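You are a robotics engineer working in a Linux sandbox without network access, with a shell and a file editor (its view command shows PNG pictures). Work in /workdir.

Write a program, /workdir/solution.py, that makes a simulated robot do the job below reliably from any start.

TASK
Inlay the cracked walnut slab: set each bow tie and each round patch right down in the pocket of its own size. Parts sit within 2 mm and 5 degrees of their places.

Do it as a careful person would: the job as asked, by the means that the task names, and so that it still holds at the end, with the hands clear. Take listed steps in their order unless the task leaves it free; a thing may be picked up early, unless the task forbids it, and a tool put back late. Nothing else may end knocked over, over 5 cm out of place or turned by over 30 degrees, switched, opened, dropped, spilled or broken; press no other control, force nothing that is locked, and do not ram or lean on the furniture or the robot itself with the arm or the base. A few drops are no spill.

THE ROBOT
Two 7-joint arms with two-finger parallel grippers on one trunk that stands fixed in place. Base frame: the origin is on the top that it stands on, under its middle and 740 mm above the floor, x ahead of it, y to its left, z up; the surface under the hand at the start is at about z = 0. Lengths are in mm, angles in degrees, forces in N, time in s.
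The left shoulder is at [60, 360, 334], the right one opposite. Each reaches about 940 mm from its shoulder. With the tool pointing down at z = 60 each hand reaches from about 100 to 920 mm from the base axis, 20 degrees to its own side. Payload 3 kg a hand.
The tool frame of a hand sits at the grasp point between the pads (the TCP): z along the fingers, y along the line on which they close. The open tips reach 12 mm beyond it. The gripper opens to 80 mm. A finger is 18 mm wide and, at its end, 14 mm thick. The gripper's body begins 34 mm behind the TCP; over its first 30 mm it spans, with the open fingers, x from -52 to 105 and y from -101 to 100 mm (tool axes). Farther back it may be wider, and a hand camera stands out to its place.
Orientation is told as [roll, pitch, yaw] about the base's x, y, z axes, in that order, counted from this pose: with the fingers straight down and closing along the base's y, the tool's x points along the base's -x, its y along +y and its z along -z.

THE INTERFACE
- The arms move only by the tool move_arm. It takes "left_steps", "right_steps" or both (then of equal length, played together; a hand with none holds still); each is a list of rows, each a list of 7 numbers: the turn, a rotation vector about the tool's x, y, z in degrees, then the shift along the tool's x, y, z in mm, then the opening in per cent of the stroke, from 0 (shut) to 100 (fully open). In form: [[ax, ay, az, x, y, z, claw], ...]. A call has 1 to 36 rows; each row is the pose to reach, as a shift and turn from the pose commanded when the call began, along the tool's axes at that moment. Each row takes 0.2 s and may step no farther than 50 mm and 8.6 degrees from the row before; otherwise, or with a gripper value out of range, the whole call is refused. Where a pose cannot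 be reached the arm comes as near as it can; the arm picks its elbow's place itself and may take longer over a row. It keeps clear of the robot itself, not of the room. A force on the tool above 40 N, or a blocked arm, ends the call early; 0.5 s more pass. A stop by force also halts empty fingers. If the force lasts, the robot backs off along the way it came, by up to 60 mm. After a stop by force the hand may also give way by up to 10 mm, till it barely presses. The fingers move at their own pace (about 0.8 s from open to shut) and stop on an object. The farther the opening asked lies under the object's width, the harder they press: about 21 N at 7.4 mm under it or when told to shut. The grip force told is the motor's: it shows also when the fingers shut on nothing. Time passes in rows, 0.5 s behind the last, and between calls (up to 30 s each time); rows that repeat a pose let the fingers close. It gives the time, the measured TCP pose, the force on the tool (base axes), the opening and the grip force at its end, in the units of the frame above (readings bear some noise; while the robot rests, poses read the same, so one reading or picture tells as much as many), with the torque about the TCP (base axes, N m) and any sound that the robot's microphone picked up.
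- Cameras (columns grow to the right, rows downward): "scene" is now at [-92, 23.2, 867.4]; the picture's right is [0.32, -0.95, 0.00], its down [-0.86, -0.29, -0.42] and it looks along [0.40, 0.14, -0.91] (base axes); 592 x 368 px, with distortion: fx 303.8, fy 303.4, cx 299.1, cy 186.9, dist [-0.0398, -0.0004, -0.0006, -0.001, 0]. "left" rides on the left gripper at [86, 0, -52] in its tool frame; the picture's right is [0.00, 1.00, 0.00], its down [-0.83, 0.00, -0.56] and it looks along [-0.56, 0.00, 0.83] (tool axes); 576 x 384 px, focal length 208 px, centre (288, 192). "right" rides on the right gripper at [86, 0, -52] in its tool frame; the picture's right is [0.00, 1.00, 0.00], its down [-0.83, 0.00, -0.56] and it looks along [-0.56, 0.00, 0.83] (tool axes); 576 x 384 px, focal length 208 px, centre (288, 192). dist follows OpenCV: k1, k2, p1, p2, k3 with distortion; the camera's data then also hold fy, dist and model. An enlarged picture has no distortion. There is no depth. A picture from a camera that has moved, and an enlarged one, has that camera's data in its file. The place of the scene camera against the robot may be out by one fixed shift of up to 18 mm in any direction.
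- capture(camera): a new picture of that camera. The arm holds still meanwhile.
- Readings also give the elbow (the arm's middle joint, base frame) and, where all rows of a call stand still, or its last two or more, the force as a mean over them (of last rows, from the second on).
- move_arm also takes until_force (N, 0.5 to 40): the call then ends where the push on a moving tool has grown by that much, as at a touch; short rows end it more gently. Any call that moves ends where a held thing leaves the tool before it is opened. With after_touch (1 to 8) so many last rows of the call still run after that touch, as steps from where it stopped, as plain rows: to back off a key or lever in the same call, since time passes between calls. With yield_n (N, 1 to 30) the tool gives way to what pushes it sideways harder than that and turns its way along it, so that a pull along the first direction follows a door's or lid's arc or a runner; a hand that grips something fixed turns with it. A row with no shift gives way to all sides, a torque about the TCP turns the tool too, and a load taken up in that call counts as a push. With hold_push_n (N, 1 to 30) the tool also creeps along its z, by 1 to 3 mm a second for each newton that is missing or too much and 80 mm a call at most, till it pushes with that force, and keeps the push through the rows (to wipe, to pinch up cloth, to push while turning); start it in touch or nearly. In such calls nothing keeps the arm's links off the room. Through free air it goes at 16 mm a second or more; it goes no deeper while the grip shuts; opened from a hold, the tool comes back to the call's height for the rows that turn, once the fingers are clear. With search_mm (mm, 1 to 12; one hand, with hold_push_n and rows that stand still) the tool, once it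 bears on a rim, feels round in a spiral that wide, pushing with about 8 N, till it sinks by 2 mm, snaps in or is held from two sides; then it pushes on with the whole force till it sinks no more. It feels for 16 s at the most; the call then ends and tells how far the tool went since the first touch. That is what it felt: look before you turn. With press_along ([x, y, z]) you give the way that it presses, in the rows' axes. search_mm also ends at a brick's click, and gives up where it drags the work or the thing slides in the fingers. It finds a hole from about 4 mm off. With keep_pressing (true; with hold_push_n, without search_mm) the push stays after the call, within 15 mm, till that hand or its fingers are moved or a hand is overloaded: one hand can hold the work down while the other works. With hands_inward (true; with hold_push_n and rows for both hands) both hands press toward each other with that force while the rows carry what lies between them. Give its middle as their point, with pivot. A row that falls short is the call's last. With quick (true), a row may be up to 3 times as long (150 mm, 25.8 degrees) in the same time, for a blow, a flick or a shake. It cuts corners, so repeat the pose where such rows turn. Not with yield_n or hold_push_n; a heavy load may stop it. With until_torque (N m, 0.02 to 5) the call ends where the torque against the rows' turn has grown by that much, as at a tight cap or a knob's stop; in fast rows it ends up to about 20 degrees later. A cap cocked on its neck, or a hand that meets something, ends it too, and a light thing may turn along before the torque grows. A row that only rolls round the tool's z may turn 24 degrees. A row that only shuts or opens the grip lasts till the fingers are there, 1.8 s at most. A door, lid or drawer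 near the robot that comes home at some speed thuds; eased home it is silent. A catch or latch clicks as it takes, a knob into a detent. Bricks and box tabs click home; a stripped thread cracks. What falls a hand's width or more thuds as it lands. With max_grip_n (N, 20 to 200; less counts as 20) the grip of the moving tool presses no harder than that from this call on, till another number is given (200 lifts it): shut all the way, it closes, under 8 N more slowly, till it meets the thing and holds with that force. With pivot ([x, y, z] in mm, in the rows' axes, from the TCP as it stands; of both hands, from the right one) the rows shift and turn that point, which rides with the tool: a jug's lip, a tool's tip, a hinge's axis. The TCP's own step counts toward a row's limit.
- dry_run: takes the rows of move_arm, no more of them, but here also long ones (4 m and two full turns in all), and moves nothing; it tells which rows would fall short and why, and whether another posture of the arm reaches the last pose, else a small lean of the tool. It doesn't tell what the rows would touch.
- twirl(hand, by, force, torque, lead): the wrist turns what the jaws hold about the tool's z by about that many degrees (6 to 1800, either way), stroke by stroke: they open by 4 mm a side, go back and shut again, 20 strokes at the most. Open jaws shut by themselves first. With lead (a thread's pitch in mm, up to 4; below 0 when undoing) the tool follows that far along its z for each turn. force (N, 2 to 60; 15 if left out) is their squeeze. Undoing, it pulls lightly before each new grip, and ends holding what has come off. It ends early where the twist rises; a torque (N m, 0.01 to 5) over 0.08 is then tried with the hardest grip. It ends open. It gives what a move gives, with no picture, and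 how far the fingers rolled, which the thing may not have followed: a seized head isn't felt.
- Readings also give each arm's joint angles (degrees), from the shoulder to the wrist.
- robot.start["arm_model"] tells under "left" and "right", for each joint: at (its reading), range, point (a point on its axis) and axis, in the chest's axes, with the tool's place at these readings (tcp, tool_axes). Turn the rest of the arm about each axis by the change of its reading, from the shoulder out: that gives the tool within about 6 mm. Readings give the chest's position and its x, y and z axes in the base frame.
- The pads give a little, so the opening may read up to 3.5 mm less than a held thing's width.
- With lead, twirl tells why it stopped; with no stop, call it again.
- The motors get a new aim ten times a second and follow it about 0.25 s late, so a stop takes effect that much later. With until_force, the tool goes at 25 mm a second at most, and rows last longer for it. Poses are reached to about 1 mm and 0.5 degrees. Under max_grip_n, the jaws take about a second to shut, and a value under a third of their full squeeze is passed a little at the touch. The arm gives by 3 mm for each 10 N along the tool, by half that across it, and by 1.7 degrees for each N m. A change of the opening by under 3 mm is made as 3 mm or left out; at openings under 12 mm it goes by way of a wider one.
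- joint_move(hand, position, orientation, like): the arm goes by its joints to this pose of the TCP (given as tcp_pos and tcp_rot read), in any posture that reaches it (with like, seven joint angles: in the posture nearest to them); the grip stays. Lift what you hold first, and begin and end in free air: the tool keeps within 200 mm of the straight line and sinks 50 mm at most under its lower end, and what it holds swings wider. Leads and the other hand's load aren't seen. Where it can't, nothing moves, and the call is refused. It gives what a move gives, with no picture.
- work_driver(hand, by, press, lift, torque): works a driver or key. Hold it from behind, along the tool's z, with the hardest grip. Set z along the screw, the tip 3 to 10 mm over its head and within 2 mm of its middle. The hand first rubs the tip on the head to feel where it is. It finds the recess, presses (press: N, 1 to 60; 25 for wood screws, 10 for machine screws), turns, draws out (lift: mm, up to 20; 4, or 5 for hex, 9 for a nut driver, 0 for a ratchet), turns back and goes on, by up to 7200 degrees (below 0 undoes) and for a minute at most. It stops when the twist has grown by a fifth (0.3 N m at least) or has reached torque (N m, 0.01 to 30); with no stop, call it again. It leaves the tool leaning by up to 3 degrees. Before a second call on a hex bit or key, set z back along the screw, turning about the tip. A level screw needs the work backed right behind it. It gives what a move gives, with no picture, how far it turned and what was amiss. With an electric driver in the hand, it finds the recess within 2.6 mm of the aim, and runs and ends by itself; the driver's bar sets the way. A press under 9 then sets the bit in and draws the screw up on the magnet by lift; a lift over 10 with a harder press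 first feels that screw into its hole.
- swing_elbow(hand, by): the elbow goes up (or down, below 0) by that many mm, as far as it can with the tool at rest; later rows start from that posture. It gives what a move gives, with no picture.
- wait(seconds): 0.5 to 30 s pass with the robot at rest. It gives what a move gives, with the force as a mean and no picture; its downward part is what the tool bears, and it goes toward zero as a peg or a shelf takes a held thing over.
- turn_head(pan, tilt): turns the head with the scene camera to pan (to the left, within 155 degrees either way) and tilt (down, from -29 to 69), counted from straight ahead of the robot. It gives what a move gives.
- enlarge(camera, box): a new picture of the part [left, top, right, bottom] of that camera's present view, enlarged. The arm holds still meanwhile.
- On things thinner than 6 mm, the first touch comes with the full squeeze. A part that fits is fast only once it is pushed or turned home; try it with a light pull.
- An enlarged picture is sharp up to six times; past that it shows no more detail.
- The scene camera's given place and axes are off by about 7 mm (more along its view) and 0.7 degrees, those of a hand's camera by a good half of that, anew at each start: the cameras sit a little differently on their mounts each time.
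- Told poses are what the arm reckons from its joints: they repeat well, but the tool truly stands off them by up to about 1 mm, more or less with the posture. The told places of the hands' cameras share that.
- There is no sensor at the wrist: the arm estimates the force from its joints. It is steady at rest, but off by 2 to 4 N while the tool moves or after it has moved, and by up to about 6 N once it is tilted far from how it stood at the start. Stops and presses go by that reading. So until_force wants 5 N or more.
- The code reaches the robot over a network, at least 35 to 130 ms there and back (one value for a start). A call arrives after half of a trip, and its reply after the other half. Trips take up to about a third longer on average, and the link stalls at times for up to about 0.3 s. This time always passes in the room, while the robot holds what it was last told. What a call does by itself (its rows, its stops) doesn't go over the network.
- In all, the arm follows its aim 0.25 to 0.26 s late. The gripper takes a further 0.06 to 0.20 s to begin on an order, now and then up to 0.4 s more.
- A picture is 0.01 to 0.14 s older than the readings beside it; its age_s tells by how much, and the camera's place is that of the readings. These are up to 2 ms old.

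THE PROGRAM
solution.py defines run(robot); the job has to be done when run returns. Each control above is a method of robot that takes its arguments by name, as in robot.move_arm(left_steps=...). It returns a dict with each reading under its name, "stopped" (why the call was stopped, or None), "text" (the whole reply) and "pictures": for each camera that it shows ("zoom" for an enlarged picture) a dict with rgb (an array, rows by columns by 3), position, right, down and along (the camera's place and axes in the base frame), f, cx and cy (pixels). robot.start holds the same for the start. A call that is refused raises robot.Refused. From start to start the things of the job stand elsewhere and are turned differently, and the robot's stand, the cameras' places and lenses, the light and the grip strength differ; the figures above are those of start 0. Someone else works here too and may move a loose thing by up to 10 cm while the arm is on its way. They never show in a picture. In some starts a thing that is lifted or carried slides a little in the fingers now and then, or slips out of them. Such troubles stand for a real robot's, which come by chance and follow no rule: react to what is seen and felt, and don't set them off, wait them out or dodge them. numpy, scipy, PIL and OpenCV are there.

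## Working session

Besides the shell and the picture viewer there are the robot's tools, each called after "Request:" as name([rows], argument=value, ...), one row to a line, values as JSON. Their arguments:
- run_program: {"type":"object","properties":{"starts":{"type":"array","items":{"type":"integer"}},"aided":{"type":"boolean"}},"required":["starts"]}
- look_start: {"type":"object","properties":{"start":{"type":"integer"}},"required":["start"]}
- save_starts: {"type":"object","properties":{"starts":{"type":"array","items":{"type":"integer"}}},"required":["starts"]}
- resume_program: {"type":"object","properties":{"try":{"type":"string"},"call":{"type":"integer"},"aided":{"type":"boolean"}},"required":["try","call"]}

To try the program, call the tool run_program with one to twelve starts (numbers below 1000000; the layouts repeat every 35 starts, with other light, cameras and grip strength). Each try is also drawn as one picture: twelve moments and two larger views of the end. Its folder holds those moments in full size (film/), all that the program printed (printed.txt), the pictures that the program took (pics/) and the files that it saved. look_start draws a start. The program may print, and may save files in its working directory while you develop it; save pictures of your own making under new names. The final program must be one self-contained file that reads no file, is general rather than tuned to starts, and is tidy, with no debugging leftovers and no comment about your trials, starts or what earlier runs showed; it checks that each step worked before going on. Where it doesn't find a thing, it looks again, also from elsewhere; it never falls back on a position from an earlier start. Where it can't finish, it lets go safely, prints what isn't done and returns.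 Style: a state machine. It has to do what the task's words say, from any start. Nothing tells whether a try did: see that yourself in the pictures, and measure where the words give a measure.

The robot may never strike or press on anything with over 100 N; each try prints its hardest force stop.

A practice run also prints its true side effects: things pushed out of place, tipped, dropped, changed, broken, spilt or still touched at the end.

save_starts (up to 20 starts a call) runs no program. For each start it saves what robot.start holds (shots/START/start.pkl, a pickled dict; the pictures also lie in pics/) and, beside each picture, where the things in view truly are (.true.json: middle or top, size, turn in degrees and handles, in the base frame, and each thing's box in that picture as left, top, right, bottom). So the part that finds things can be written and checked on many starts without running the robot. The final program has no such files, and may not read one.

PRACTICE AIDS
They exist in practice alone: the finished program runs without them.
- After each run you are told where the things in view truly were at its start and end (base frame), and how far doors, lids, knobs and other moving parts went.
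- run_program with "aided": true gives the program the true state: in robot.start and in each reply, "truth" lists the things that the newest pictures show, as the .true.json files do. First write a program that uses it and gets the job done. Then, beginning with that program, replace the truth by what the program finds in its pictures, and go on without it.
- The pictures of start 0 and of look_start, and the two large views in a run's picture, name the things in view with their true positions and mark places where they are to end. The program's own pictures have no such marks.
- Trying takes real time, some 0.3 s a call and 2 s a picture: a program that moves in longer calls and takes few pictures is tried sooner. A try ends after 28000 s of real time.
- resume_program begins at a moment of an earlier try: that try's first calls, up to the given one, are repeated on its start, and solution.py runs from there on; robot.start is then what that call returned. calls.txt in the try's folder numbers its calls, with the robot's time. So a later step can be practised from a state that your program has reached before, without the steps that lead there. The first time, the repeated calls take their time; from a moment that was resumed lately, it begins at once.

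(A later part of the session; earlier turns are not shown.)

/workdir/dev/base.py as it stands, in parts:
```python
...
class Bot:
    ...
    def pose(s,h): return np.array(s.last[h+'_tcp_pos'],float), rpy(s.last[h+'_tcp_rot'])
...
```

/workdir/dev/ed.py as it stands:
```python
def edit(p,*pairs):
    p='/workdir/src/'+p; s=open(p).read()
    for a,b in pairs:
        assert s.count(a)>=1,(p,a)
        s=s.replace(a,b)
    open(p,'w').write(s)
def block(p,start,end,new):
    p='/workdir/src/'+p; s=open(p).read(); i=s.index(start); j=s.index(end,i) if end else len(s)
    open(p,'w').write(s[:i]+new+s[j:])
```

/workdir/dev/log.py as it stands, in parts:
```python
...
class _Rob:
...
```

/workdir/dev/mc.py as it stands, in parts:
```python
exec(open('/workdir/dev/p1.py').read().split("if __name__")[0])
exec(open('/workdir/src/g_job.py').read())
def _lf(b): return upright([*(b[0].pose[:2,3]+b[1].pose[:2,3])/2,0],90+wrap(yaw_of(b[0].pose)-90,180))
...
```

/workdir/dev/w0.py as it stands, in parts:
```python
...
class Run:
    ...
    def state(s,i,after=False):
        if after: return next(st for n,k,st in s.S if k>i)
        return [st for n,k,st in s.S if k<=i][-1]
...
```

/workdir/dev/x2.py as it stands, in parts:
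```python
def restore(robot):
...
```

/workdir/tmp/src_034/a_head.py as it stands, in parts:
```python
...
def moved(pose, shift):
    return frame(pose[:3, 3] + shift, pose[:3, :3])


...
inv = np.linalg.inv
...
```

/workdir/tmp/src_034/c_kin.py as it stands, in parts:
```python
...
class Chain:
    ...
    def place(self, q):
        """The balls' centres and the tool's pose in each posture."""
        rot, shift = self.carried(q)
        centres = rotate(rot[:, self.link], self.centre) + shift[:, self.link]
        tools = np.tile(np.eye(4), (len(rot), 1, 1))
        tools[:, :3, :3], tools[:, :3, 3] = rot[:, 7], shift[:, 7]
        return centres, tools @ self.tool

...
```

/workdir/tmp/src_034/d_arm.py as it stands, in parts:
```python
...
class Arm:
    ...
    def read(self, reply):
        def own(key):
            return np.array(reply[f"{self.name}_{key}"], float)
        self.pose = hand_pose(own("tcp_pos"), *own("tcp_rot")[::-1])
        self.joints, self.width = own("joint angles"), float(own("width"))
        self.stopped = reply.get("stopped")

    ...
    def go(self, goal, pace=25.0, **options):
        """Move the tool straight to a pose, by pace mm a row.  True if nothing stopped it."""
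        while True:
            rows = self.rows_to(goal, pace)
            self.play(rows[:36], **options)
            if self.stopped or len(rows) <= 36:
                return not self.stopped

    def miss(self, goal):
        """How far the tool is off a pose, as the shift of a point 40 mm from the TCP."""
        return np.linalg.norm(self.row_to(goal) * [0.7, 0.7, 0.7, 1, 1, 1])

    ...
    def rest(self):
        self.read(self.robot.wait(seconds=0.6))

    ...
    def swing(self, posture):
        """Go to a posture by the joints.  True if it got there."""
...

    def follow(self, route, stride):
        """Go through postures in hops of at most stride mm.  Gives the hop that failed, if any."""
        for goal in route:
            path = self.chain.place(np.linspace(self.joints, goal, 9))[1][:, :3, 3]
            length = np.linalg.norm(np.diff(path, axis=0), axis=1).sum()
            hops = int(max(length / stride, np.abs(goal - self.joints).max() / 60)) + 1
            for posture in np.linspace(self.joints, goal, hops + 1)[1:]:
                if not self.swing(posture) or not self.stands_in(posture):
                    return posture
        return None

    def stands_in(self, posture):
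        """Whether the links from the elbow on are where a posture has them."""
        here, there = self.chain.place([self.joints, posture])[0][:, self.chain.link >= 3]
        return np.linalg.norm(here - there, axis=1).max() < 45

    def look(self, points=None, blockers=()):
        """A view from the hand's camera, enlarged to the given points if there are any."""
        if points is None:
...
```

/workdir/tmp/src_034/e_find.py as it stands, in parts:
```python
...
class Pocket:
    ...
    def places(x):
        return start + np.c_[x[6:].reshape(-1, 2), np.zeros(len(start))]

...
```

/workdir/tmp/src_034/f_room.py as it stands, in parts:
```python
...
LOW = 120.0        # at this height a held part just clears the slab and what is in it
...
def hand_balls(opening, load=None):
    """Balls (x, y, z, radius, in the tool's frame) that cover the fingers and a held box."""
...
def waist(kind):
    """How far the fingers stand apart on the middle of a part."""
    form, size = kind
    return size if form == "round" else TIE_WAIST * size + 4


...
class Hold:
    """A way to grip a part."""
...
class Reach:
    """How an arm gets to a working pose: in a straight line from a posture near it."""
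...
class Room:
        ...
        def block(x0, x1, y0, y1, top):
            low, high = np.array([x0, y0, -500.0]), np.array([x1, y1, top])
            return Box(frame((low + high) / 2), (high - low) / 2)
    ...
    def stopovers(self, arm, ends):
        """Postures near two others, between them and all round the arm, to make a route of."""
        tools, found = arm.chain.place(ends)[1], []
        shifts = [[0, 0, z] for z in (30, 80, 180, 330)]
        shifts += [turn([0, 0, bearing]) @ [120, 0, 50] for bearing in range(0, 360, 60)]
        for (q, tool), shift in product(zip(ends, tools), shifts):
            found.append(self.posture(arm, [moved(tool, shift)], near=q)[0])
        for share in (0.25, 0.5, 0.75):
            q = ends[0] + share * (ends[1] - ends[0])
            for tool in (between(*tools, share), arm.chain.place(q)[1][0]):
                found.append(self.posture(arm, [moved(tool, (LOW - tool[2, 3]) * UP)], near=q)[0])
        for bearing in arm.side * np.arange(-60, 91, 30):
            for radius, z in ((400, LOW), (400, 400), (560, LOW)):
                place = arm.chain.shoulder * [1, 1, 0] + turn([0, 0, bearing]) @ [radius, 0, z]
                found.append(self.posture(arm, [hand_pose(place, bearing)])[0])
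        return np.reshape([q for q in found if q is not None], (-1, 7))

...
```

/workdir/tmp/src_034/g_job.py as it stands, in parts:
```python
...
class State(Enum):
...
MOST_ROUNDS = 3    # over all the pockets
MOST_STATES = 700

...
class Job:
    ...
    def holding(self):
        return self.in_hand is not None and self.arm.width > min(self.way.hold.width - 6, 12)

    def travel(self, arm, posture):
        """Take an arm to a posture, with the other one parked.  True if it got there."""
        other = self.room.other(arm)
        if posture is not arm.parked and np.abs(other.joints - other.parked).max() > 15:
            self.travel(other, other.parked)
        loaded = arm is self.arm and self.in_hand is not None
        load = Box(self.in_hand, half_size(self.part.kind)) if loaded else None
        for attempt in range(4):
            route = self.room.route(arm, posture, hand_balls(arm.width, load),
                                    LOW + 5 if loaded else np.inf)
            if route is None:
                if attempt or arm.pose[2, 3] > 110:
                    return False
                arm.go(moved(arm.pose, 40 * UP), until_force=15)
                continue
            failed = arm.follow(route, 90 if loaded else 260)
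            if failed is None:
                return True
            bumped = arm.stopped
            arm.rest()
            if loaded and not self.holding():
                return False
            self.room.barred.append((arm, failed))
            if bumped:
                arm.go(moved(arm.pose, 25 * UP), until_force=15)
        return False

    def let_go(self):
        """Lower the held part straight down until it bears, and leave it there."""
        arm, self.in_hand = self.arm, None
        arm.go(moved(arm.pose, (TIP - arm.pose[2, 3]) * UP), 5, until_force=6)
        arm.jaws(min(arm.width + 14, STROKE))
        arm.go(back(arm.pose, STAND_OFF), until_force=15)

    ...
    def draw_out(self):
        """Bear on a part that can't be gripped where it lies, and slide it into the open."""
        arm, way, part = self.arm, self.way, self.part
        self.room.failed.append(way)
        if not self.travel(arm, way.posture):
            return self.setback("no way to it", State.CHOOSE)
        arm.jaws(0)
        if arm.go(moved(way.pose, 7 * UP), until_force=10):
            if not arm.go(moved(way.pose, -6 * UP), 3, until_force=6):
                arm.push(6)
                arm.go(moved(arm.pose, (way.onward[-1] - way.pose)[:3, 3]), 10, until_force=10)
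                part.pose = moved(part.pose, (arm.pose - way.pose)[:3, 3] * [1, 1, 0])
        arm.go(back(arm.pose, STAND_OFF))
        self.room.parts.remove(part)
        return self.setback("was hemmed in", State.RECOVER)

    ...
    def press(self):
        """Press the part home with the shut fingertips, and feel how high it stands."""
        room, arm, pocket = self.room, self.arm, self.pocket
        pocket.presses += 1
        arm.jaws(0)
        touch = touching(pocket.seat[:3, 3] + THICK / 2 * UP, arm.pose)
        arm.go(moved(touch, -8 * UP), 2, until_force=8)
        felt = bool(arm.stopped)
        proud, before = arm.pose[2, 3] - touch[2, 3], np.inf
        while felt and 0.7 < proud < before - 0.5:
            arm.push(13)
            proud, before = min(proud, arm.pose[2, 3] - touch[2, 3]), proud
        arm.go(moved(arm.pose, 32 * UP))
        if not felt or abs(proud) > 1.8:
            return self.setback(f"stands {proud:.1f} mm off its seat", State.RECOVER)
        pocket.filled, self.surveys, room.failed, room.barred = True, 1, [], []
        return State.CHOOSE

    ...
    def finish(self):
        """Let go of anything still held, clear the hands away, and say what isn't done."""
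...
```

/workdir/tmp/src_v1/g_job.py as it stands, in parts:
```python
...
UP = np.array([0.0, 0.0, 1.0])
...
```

```bash
cd /workdir; cat > tmp/e.py <<'EOF'
exec(open('/workdir/dev/ed.py').read())
block('d_arm.py','    def follow(self','    def stands_in(self','''    def follow(self, route, stride):
        """Go through postures in hops of at most stride mm.  Gives the hop that failed, if any.

        It ends early where the robot takes other joints than those asked for, since the rest
        of the route isn't known to be clear from there.
        """
        for start, goal in zip([self.joints, *route], route):
            path = self.chain.place(np.linspace(start, goal, 9))[1][:, :3, 3]
            length = np.linalg.norm(np.diff(path, axis=0), axis=1).sum()
            hops = int(max(length / stride, np.abs(goal - start).max() / 60)) + 1
            for posture in np.linspace(start, goal, hops + 1)[1:]:
                if not self.swing(posture) or not self.stands_in(posture):
                    return posture
                if np.abs(self.joints - posture).max() > 8:
                    return None
        return None

''')
block('g_job.py','        for attempt in range(4):\n            route','    def let_go','''        goal, mishaps = arm.chain.place(posture)[1][0], 0
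        for _ in range(MOST_ROUTES):
            route = self.room.route(arm, posture, hand_balls(arm.width, load),
                                    LOW + 5 if loaded else np.inf)
            if route is None:
                if arm.pose[2, 3] > 110:
                    return False
                arm.go(moved(arm.pose, 40 * UP), until_force=15)
                continue
            failed = arm.follow(route, 90 if loaded else 260)
            if failed is None:
                if arm.miss(goal) < 6 and arm.stands_in(posture):
                    return True
                continue
            bumped, mishaps = arm.stopped, mishaps + 1
            arm.rest()
            if loaded and not self.holding():
                return False
            self.room.barred.append((arm, failed))
            if bumped:
                arm.go(moved(arm.pose, 25 * UP), until_force=15)
            if mishaps > 3:
                break
        return False

''')
edit('g_job.py',
('MOST_STATES = 700','MOST_ROUTES = 12   # planned for one move of an arm\nMOST_STATES = 700'),
('arm.go(moved(touch, -8 * UP), 2, until_force=8)','arm.go(moved(touch, -8 * UP), 1, until_force=8)'),
('arm.go(moved(way.pose, -6 * UP), 3, until_force=6)','arm.go(moved(way.pose, -6 * UP), 1, until_force=6)'))
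edit('f_room.py',
('''        """Postures near two others, between them and all round the arm, to make a route of."""
''','''        """Postures near two others, between them and all round the arm, to make a route of.

        None has the upper arm upright, where the first and third joints can trade places.
        """
'''),
('((400, LOW), (400, 400), (560, LOW))','((440, LOW), (400, 400), (560, LOW))'),
('[q for q in found if q is not None]','[q for q in found if q is not None and abs(q[1]) > 4]'))
EOF
python3 tmp/e.py; cat dev/p7.py | head -30; grep -n "def travel" -A12 src/g_job.py
```

```text
exec(open('/workdir/dev/w1.py').read())
from multiprocessing import Pool
H=[]
for d in sorted(glob.glob('/workdir/runs/02[2348]_*')):
    st=None
    for n,l in enumerate(open(d+'/log.txt')):
        if l.startswith('== '):
            st=l.split()[1]
            if st in('CARRY','SET_DOWN'): H.append([0,None,d.split('/')[-1],n+1,st])
        m=re.match(r'#\d+ t\S+ joint \w  (\[.*?\]) (\[.*?\]).* w (\S+) q (\[.*?\])',l)
        if m and st in('CARRY','SET_DOWN'): H[-1][0]=max(H[-1][0],eval(m[1])[2]); H[-1][1]=(eval(m[1]),eval(m[2]),eval(m[4]),float(m[3]))
def one(h):
    z,g,d,n,st=h; j,L=job_at(d,n); r,a=j.room,j.arm
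    if j.in_hand is None: return None
    q=a.chain.postures(hand_pose(g[0],*g[1][::-1]),0); q=q[np.abs(q-g[2]).max(1).argmin()]
    t=time.time(); ro=r.route(a,q,hand_balls(a.width,Box(j.in_hand,half_size(j.part.kind))),LOW+5)
    if ro is None: return d,n,st,z,None,round(time.time()-t,1)
    Q=np.vstack([np.linspace(x,y,30) for x,y in zip([a.joints]+ro,ro)]); P=a.chain.place(Q)[1][:,:3,3]
    return d,n,st,z,round(P[:,2].max()),round(time.time()-t,1),len(ro),round(np.linalg.norm(np.diff(P,axis=0),axis=1).sum()),round(np.linalg.norm(P[0]-P[-1]))
with Pool(2) as p: O=[o for o in p.map(one,[h for h in H if h[0]>135 and h[1][3]>3],1) if o]
z=np.array([o[4] or 999 for o in O]); print(len(O),np.percentile(z,[25,50,75,90,100]),'time',np.percentile([o[5] for o in O],[50,100]))
for o in O:
    if o[3]>240 or (o[4] or 999)>160: print(*o)
85:    def travel(self, arm, posture):
86-        """Take an arm to a posture, with the other one parked.  True if it got there."""
87-        other = self.room.other(arm)
88-        if posture is not arm.parked and np.abs(other.joints - other.parked).max() > 15:
89-            self.travel(other, other.parked)
90-        loaded = arm is self.arm and self.in_hand is not None
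91-        load = Box(self.in_hand, half_size(self.part.kind)) if loaded else None
92-        goal, mishaps = arm.chain.place(posture)[1][0], 0
93-        for _ in range(MOST_ROUTES):
94-            route = self.room.route(arm, posture, hand_balls(arm.width, load),
95-                                    LOW + 5 if loaded else np.inf)
96-            if route is None:
97-                if arm.pose[2, 3] > 110:
```

```bash
cd /workdir; cat > tmp/e.py <<'EOF'
exec(open('/workdir/dev/ed.py').read())
block('g_job.py','            if route is None:\n','    def let_go','''            if route is None:
                if mishaps or arm.pose[2, 3] > 110:
                    return False
                arm.go(moved(arm.pose, 40 * UP), until_force=15)
            else:
                failed = arm.follow(route, 90 if loaded else 260)
                if failed is None:
                    if arm.miss(goal) < 6 and arm.stands_in(posture):
                        return True
                    continue
                bumped = arm.stopped
                arm.rest()
                self.room.barred.append((arm, failed))
                if bumped:
                    arm.go(moved(arm.pose, 25 * UP), until_force=15)
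            mishaps += 1
            if mishaps > 3 or loaded and not self.holding():
                break
        return False

''')
EOF
cp src/g_job.py tmp/g_job.bak; python3 - <<'EOF'
s=open('/workdir/tmp/e.py').read()
s=s.replace('''                self.room.barred.append((arm, failed))
''','''                if loaded and not self.holding():
                    return False
                self.room.barred.append((arm, failed))
''').replace("            if mishaps > 3 or loaded and not self.holding():\n","            if mishaps > 3:\n")
open('/workdir/tmp/e.py','w').write(s)
EOF
python3 tmp/e.py; sed -n 85,122p src/g_job.py; sed -i "s#runs/02\[2348\]_\*#runs/0'+(sys.argv[1] if len(sys.argv)>1 else '2[2348]')+'_*#; s/h\[0\]>135 and/h[0]>int(os.environ.get('Z',135)) and/; 2a import os" dev/p7.py; time Z=0 python3 dev/p7.py "3[34]"
cat > dev/x5.py <<'EOF'

def run(robot):
    robot=_Rob(robot); j=restore(robot); state=State.CARRY; pk=j.pocket; n=0
    j.in_hand=min(_SAVED,key=lambda s:abs(s[0]-robot.start['time_s']))[1]['in_hand']; j.taker=None
    j.way=Reach(j.arm,j.arm.pose,j.arm.pose,j.arm.joints,0,hold=Hold(0,inv(j.in_hand),waist(pk.kind)))
    try:
        while state is not State.FINISH and not pk.filled and n<40: state=getattr(j,state.name.lower())(); n+=1
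        j.finish()
    finally: _pk.dump(_PICS,open('pics.pkl','wb')); _pk.dump(_STATE,open('state.pkl','wb'))
EOF
python3 - <<'EOF'
import pickle,base64,re
L=open('/workdir/runs/034_start81/log.txt').read().split('\n'); n=next(n for n,l in enumerate(L) if l.startswith('#545 '))
k=sum(l.startswith('== ') for l in L[:n]); S=pickle.load(open('/workdir/runs/034_start81/state.pkl','rb'))
print(S[k-2][0]); open('/workdir/tmp/states.py','w').write(f'\nimport base64 as _b\n_SAVED=_pk.loads(_b.b64decode({base64.b64encode(pickle.dumps([(772.5,S[k-2][2])]))!r}))\n')
EOF
dev/build.sh dev "tmp/states.py dev/x2.py dev/x5.py"; sed -n 543,546p runs/034_start81/calls.txt | cut -c1-120
```

```text
    def travel(self, arm, posture):
        """Take an arm to a posture, with the other one parked.  True if it got there."""
        other = self.room.other(arm)
        if posture is not arm.parked and np.abs(other.joints - other.parked).max() > 15:
            self.travel(other, other.parked)
        loaded = arm is self.arm and self.in_hand is not None
        load = Box(self.in_hand, half_size(self.part.kind)) if loaded else None
        goal, mishaps = arm.chain.place(posture)[1][0], 0
        for _ in range(MOST_ROUTES):
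            route = self.room.route(arm, posture, hand_balls(arm.width, load),
                                    LOW + 5 if loaded else np.inf)
            if route is None:
                if mishaps or arm.pose[2, 3] > 110:
                    return False
                arm.go(moved(arm.pose, 40 * UP), until_force=15)
            else:
                failed = arm.follow(route, 90 if loaded else 260)
                if failed is None:
                    if arm.miss(goal) < 6 and arm.stands_in(posture):
                        return True
                    continue
                bumped = arm.stopped
                arm.rest()
                if loaded and not self.holding():
                    return False
                self.room.barred.append((arm, failed))
                if bumped:
                    arm.go(moved(arm.pose, 25 * UP), until_force=15)
            mishaps += 1
            if mishaps > 3:
                break
        return False

    def let_go(self):
        """Lower the held part straight down until it bears, and leave it there."""
        arm, self.in_hand = self.arm, None
        arm.go(moved(arm.pose, (TIP - arm.pose[2, 3]) * UP), 5, until_force=6)
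        arm.jaws(min(arm.width + 14, STROKE))
353 [100. 105. 120. 123. 151.] time [0.1 3.4]
pick
2218 solution.py
543 772.5 s enlarge
544 774.8 s joint_move
545 776.8 s joint_move
546 778.1 s joint_move
real	0m52.752s
user	1m42.956s
sys	0m0.641s
```

Request:
resume_program(try="034_start81", call=543)

```text
start 81: the program ran to its end; ended at 835 s after 30 calls; force stops 0; side effects: none; picture: runs/035_start81/film.png
truly, at the start (base frame, mm): maple bow tie middle [80.0, 77.0, 11.0], turned -77.0 degrees; maple bow tie middle [326.0, 133.0, 11.0], turned -86.0 degrees; maple bow tie middle [543.0, -466.0, 11.0], turned -19.0 degrees; maple bow tie middle [380.0, 148.0, 11.0], turned -97.0 degrees; maple bow tie middle [232.0, 100.0, 11.0], turned -86.0 degrees; maple bow tie middle [383.0, -519.0, 11.0], turned 168.0 degrees; round red patch middle [207.0, 212.0, 11.0], turned -68.0 degrees; round red patch middle [442.0, -523.0, 11.0], turned 44.0 degrees; round red patch middle [329.0, 213.0, 11.0], turned 77.0 degrees; round red patch middle [279.0, 152.0, 11.0], turned 96.0 degrees; leaflet middle [592.0, -158.0, 133.0], turned -88.0 degrees; cracked walnut slab middle [310.0, -190.0, 21.0], turned -90.0 degrees
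truly, at the end (base frame, mm): maple bow tie middle [304.0, 7.0, 40.0], turned 4.0 degrees; maple bow tie middle [316.0, -54.0, 46.0], turned -9.0 degrees; maple bow tie middle [324.0, -162.0, 40.0], turned 175.0 degrees; maple bow tie middle [319.0, -108.0, 40.0], turned -173.0 degrees; maple bow tie middle [337.0, -216.0, 40.0], turned 10.0 degrees; maple bow tie middle [339.0, -268.0, 40.0], turned 168.0 degrees; maple bow tie middle [333.0, -324.0, 50.0], turned -31.0 degrees; maple bow tie middle [340.0, -309.0, 63.0], turned -141.0 degrees; round red patch middle [232.0, -60.0, 40.0], turned -103.0 degrees; round red patch middle [384.0, -325.0, 40.0], turned 134.0 degrees; round red patch middle [242.0, -240.0, 40.0], turned 45.0 degrees; round red patch middle [240.0, -380.0, 40.0], turned 137.0 degrees; round red patch middle [279.0, 152.0, 11.0], turned 96.0 degrees; foot holder middle [457.0, 760.0, 11.0], turned -90.0 degrees
```

```bash
cd /workdir; sed -E "s/'press_along': \[[^]]*\]//; s/the commanded pose.*//" runs/035_start81/log.txt | cut -c1-170 | head -34; ls runs/035_start81/film
```

```text
#1 capture left pic0
#2 capture right pic1
== CARRY ('round', 20)
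#3 t797.8 joint l  [347.8, 140.8, 71.2] [-1.5, -13.8, 157.2] F [-0.3, -0.7, 2.1] w 19.0 q [28, 9, 9, 154, 1, 32, -167] 
#4 t798.9 joint l  [343.6, 66.6, 80.9] [-2.0, -12.8, 164.8] F [-0.8, 0.0, 1.0] w 19.0 q [26, 12, 18, 146, 1, 34, -152] 
#5 t800.0 joint l  [322.6, -10.2, 96.6] [-0.9, -13.2, 172.0] F [-0.6, -0.2, 1.6] w 19.0 q [26, 16, 26, 139, 2, 37, -139] 
#6 t801.2 joint l  [289.0, -85.6, 119.5] [0.6, -14.9, 179.9] F [0.5, -0.8, 2.8] w 19.0 q [26, 19, 33, 132, 5, 39, -125] 
#7 t802.5 joint l  [251.3, -156.9, 97.7] [-4.1, -16.1, -176.4] F [1.1, -0.4, 2.4] w 19.0 q [19, 38, 48, 119, -20, 46, -99] 
#8 t804.0 joint l  [264.5, -232.3, 120.0] [0.3, -14.9, -165.0] F [0.5, 0.3, 0.8] w 19.0 q [14, 55, 61, 106, -41, 52, -74] 
#9 t805.3 joint l  [251.5, -320.9, 126.8] [2.3, -15.7, -159.8] F [0.7, -0.5, 0.8] w 19.0 q [24, 65, 63, 88, -48, 57, -65] 
#10 t806.5 joint l  [239.5, -380.1, 99.9] [0.1, -15.2, -149.8] F [0.6, 0.0, 1.6] w 19.0 q [35, 76, 65, 70, -54, 63, -56] 
== AIM ('round', 20)
#11 enlarge left pic2
  fit measure_in_hand [ 238.9 -378.9   86.2] 60.1 seen 0.58 agree 1.0
#12 enlarge left pic3
  fit fit_pocket [ 238.  -380.2   38.9] -0.0 seen 1.0 agree 1.0
  inhand [ 3.7 -1.4 13.2] [-0.248 -0.007 -0.969]
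  pocket [238.0, -380.2, 39.0, -0.0] goal [238.4, -381.6, 53.2, 30.3]
== INSERT ('round', 20)
#13 t807.4 move_ l  [238.6, -381.2, 82.9] [-0.4, -14.5, -149.7] F [1.2, 0.5, 1.7] w 19.0 q [37, 77, 63, 69, -54, 63, -56] 
#14 t808.5 move_ l {'until_force': 12} [238.2, -382.0, 70.7] [-0.4, -14.5, -149.7] F [0.4, -0.2, 2.7] w 19.0 q [38, 78, 63, 68, -55, 62, -57] 
#15 t809.9 move_ l {'until_force': 7} [238.2, -381.8, 62.2] [-0.4, -14.5, -149.7] F [0.2, -0.2, 2.9] w 19.0 q [38, 79, 62, 68, -55, 61, -57] ['stopped in row 4 (left hand
#16 t812.9 move_ l {'hold_push_n': 8, } [237.9, -382.1, 53.1] [-0.2, -13.7, -149.9] F [-3.3, -1.3, 7.2] w 19.0 q [39, 79, 60, 67, -54, 60, -57] 
#17 t814.0 wait r {'seconds': 0.6} [490.2, -620.1, 430.0] [0.0, -0.1, -29.9] F [-1.1, 0.2, -1.8] w 0.0 q [-33, -11, 2, 116, 0, 74, -2] 
#18 t816.0 move_ l  [237.9, -382.0, 53.1] [-0.3, -13.7, -149.9] F [0.1, -0.3, 1.3] w 29.1 q [39, 78, 60, 67, -54, 60, -57] 
#19 t816.9 move_ l  [239.7, -381.6, 76.1] [-0.4, -14.4, -149.8] F [1.2, 0.1, -0.1] w 29.1 q [38, 77, 61, 68, -52, 61, -57] 
== PRESS ('round', 20)
#20 t818.1 move_ l  [239.5, -381.6, 76.0] [-0.4, -14.4, -149.8] F [1.1, 0.3, 0.0] w 0.0 q [38, 77, 61, 68, -52, 61, -57] 
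#21 t822.0 move_ l {'until_force': 8} [235.1, -382.5, 64.1] [-0.4, -14.3, -149.8] F [1.9, 0.0, 2.2] w 0.0 q [39, 78, 60, 68, -53, 60, -57] ['stopped in row 17 (left hand)
#22 t823.4 move_ l  [235.1, -382.4, 96.3] [-0.4, -14.3, -149.8] F [0.2, -1.4, 0.7] w 0.0 q [34, 82, 73, 68, -64, 68, -53] 
== FINISH ('round', 20)
#23 t825.8 joint l  [275.3, -296.6, 156.8] [2.0, -16.8, -131.8] F [0.9, -0.6, 1.1] w 0.0 q [15, 62, 68, 98, -55, 51, -34] 
#24 t827.4 joint l  [300.0, -131.9, 119.5] [-5.3, -12.4, -104.1] F [0.3, -1.3, 1.0] w 0.0 q [-5, 44, 64, 128, -48, 35, -13] 
#25 t828.8 joint l  [450.9, 62.2, 126.3] [3.0, 12.2, -71.6] F [0.4, -1.5, 1.2] w 0.0 q [-6, 20, 45, 131, -32, 48, -9] 
00_0s.png
01_44s.png
02_67s.png
03_112s.png
04_141s.png
05_198s.png
06_247s.png
07_349s.png
08_434s.png
09_604s.png
10_723s.png
11_835s.png
```

```bash
cd /workdir && ls && cat dev/build.sh && cat dev/sum.sh && ls runs | tail -30 && ls runs/035_start81/film
```

```text
__pycache__
dev
pics
runs
shots
solution.py
src
start0
tmp
#!/bin/bash
# dev/build.sh [dev] : concatenate src/ into solution.py; with "dev" the logging wrapper is appended
cd /workdir; cat src/[a-g]_*.py > solution.py
[ "$1" = dev ] && cat dev/log.py $2 >> solution.py
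python3 -m py_compile solution.py && wc -l solution.py
#!/bin/bash
for d in "$@"; do echo "--- $d"; grep -nE "^[0-9]+ mm|REFUSED|TRACE|Stopped|Not seated|All parts|== (EXAMINE|CHECK|SURVEY|INSPECT|SET_DOWN)|not in sight|don't agree|above 40|blocked|thud|out of reach" $d/log.txt | sed -E 's/joint_move REFUSED (.{25}).*/REF \1/; s/== //; s/ \(.(tie|round).*//' | cut -c1-150 | tr '\n' '|'; echo; done
028_start64
029_start49
030_start49
031_start49
032_start49
033_start65
033_start66
033_start69
033_start70
033_start71
033_start72
033_start73
033_start74
033_start75
033_start76
033_start77
033_start84
034_start78
034_start79
034_start80
034_start81
034_start82
034_start83
034_start85
034_start86
034_start87
034_start88
034_start89
034_start90
035_start81
00_0s.png
01_44s.png
02_67s.png
03_112s.png
04_141s.png
05_198s.png
06_247s.png
07_349s.png
08_434s.png
09_604s.png
10_723s.png
11_835s.png
```

```bash
cd /workdir && wc -l src/*.py && cat src/a_head.py src/d_arm.py
```

```text
  121 src/a_head.py
  317 src/b_vision.py
  126 src/c_kin.py
  122 src/d_arm.py
  299 src/e_find.py
  494 src/f_room.py
  642 src/g_job.py
 2121 total
"""Inlay the cracked walnut slab: seat every bow tie and round patch in its pocket.

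The hand cameras find the slab, its pockets, the leaflet and the loose parts.  Each part is
then gripped, measured between the fingers, lined up with its pocket, lowered by touch and
pressed home.  A part that has been moved or has slipped is looked for and fetched again.
The state machine is the class Job at the end; all before it is what its states call on.

Lengths are in mm, angles in degrees, forces in N.  Poses are 4 x 4 matrices in
the base frame; a part's own frame sits at its middle, with x along a bow tie.
"""
from dataclasses import dataclass
from enum import Enum, auto
from functools import lru_cache
from itertools import compress, islice, product

import cv2
import numpy as np
from scipy.ndimage import gaussian_filter1d
from scipy.optimize import least_squares, minimize
from scipy.sparse.csgraph import dijkstra
from scipy.spatial.transform import Rotation

# The kit, in the order of the leaflet: (form, length or diameter).
KIT = [("tie", 96), ("tie", 84), ("tie", 72), ("tie", 72), ("tie", 60), ("tie", 60),
       ("tie", 48), ("tie", 48), ("round", 35), ("round", 30), ("round", 25),
       ("round", 20), ("round", 20)]
KINDS = list(dict.fromkeys(KIT))
FORMS = ("tie", "round")
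THICK = 21.0                     # of every part
CHAMFER = 1.0
TIE_END, TIE_WAIST = 0.38, 0.16  # widths as shares of the length
TIE_SLOPE = TIE_END - TIE_WAIST
POCKET_PLAY = 0.15               # on each side
POCKET_DEPTH = 10.0
SLAB_TOP = 39.0
SLAB_SIZE = (470.0, 266.0)
LEAFLET_SIZE = (420.0, 193.0, 265.0)
WORK_AREA = (390.0, 630.0)       # free of furniture, beyond and to each side of the slab's middle
BENCH_SIDE = 590.0               # past this, the pale wood of the next bench may begin
SIDE = {"left": 1, "right": -1}


# ------------------------------------------------------------------ poses

def frame(position=(0, 0, 0), axes=None):
    pose = np.eye(4)
    pose[:3, 3] = position
    if axes is not None:
        pose[:3, :3] = axes
    return pose


def turn(vector):
    """The rotation matrix of a rotation vector."""
    return Rotation.from_rotvec(np.array(vector, float), degrees=True).as_matrix()


def turn_of(axes):
    """The rotation vector of a rotation matrix."""
    return Rotation.from_matrix(axes).as_rotvec(degrees=True)


def upright(position, yaw=0.0):
    return frame(position, turn([0, 0, yaw]))


def step(six):
    """The pose change of a shift and a rotation vector."""
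    return frame(six[:3], turn(six[3:]))


def moved(pose, shift):
    return frame(pose[:3, 3] + shift, pose[:3, :3])


def turned(pose, centre, angle):
    """A pose turned about the vertical through a point."""
    return upright(centre, angle) @ moved(pose, -centre)


def between(a, b, share):
    spin = turn(share * turn_of(a[:3, :3].T @ b[:3, :3]))
    return frame(a[:3, 3] + share * (b[:3, 3] - a[:3, 3]), a[:3, :3] @ spin)


def apply(pose, points):
    return np.asarray(points, float) @ pose[:3, :3].T + pose[:3, 3]


def yaw_of(pose):
    return np.degrees(np.arctan2(pose[1, 0], pose[0, 0]))


def tilt_of(pose):
    """How far the pose's z stands off the vertical, either way up."""
    return np.degrees(np.arccos(min(1.0, abs(pose[2, 2]))))


def apart(a, b):
    """The level distance between two poses."""
    return np.linalg.norm(a[:2, 3] - b[:2, 3])


def wrap(angle, period=360.0):
    return (angle + period / 2) % period - period / 2


def unit(v):
    return v / np.maximum(np.linalg.norm(v, axis=-1, keepdims=True), 1e-12)


inv = np.linalg.inv
UP = np.array([0.0, 0.0, 1.0])
FINGERS_DOWN = np.diag([-1.0, 1.0, -1.0])


def hand_pose(position, yaw=0.0, pitch=0.0, roll=0.0):
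    axes = Rotation.from_euler("xyz", [roll, pitch, yaw], degrees=True).as_matrix()
    return frame(position, axes @ FINGERS_DOWN)


# ------------------------------------------------------------------ one arm and its camera

CAMERA = frame([86, 0, -52], np.array([[0, 1, 0], [-0.829, 0, -0.559], [-0.559, 0, 0.829]]).T)
STROKE = 80.0
TWIST = 7.0  # each way, to work a round patch into its pocket


class Arm:
    """Moves one hand, keeps its readings, and takes pictures with its camera."""

    def __init__(self, robot, name):
        self.robot, self.name, self.side = robot, name, SIDE[name]
        self.read(robot.start)
        chest = np.array(robot.start["chest position"])
        self.chain = Chain(robot.start["arm_model"][name], chest, self.side)
        aside = self.chain.postures(hand_pose([490, self.side * 620, 430], self.side * 30))
        self.parked = aside[self.chain.effort(aside).argmin()]
        self.opening = self.width
        self.mount = np.eye(4)  # the camera's true place against its told one
        self.cast = np.zeros(2)  # the camera's colour cast
        self.lens = robot.start["pictures"][name]

    def read(self, reply):
        def own(key):
            return np.array(reply[f"{self.name}_{key}"], float)
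        self.pose = hand_pose(own("tcp_pos"), *own("tcp_rot")[::-1])
        self.joints, self.width = own("joint angles"), float(own("width"))
        self.stopped = reply.get("stopped")

    def play(self, rows, **options):
        claw = float(np.clip(100 * self.opening / STROKE, 0, 100))
        steps = [[*map(float, row), claw] for row in rows]
        self.read(self.robot.move_arm(**{f"{self.name}_steps": steps}, **options))

    def row_to(self, goal):
        change = inv(self.pose) @ goal
        return np.r_[turn_of(change[:3, :3]), change[:3, 3]]

    def rows_to(self, goal, pace):
        row = self.row_to(goal)
        count = int(max(np.linalg.norm(row[:3]) / 6, np.linalg.norm(row[3:]) / pace)) + 1
        return [row * (k + 1) / count for k in range(count)]

    def go(self, goal, pace=25.0, **options):
        """Move the tool straight to a pose, by pace mm a row.  True if nothing stopped it."""
        while True:
            rows = self.rows_to(goal, pace)
            self.play(rows[:36], **options)
            if self.stopped or len(rows) <= 36:
                return not self.stopped

    def miss(self, goal):
        """How far the tool is off a pose, as the shift of a point 40 mm from the TCP."""
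        return np.linalg.norm(self.row_to(goal) * [0.7, 0.7, 0.7, 1, 1, 1])

    def push(self, force, rows=np.zeros((3, 6)), **options):
        """Press straight down with a force."""
        self.play(rows, hold_push_n=force, press_along=(-self.pose[2, :3]).tolist(), **options)

    def twist(self, force, centre):
        """Press straight down while turning to and fro about the vertical through a point."""
        angles = TWIST * np.array([0.5, 1, 0.5, 0, -0.5, -1, -0.5, 0, 0.5, 1, 0.5, 0])
        self.push(force, [self.row_to(turned(self.pose, centre, angle)) for angle in angles])

    def rest(self):
        self.read(self.robot.wait(seconds=0.6))

    def jaws(self, opening):
        self.opening = opening
        self.play([np.zeros(6)] * 2)

    def swing(self, posture):
        """Go to a posture by the joints.  True if it got there."""
        pose = self.chain.place(posture)[1][0]
        angles = Rotation.from_matrix(pose[:3, :3] @ FINGERS_DOWN).as_euler("xyz", degrees=True)
        try:
            self.read(self.robot.joint_move(hand=self.name, position=pose[:3, 3].tolist(),
                                            orientation=angles.tolist(), like=posture.tolist()))
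        except self.robot.Refused:
            self.stopped = None
            return False
        return not self.stopped

    def follow(self, route, stride):
        """Go through postures in hops of at most stride mm.  Gives the hop that failed, if any.

        It ends early where the robot takes other joints than those asked for, since the rest
        of the route isn't known to be clear from there.
        """
        for start, goal in zip([self.joints, *route], route):
            path = self.chain.place(np.linspace(start, goal, 9))[1][:, :3, 3]
            length = np.linalg.norm(np.diff(path, axis=0), axis=1).sum()
            hops = int(max(length / stride, np.abs(goal - start).max() / 60)) + 1
            for posture in np.linspace(start, goal, hops + 1)[1:]:
                if not self.swing(posture) or not self.stands_in(posture):
                    return posture
                if np.abs(self.joints - posture).max() > 8:
                    return None
        return None

    def stands_in(self, posture):
        """Whether the links from the elbow on are where a posture has them."""
        here, there = self.chain.place([self.joints, posture])[0][:, self.chain.link >= 3]
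        return np.linalg.norm(here - there, axis=1).max() < 45

    def look(self, points=None, blockers=()):
        """A view from the hand's camera, enlarged to the given points if there are any."""
        if points is None:
            picture = self.robot.capture(camera=self.name)["pictures"][self.name]
        else:
            local = apply(inv(self.pose @ CAMERA @ self.mount), points)
            uv = (local[:, :2] / np.maximum(local[:, 2:], 10) * self.lens["f"]
                  + [self.lens["cx"], self.lens["cy"]])
            size = np.array(self.lens["rgb"].shape[1::-1])
            low, high = uv.min(0).clip(0, size), uv.max(0).clip(0, size)
            span = size * np.clip(((high - low) / size).max(), 1 / 6, 1)
            low = ((low + high - span) / 2).clip(0, size - span)
            box = [int(round(v)) for v in (*low, *(low + span))]
            picture = self.robot.enlarge(camera=self.name, box=box)["pictures"]["zoom"]
        return View(picture, self.mount, self.cast, [*hand_boxes(self.pose, self.width), *blockers])
```

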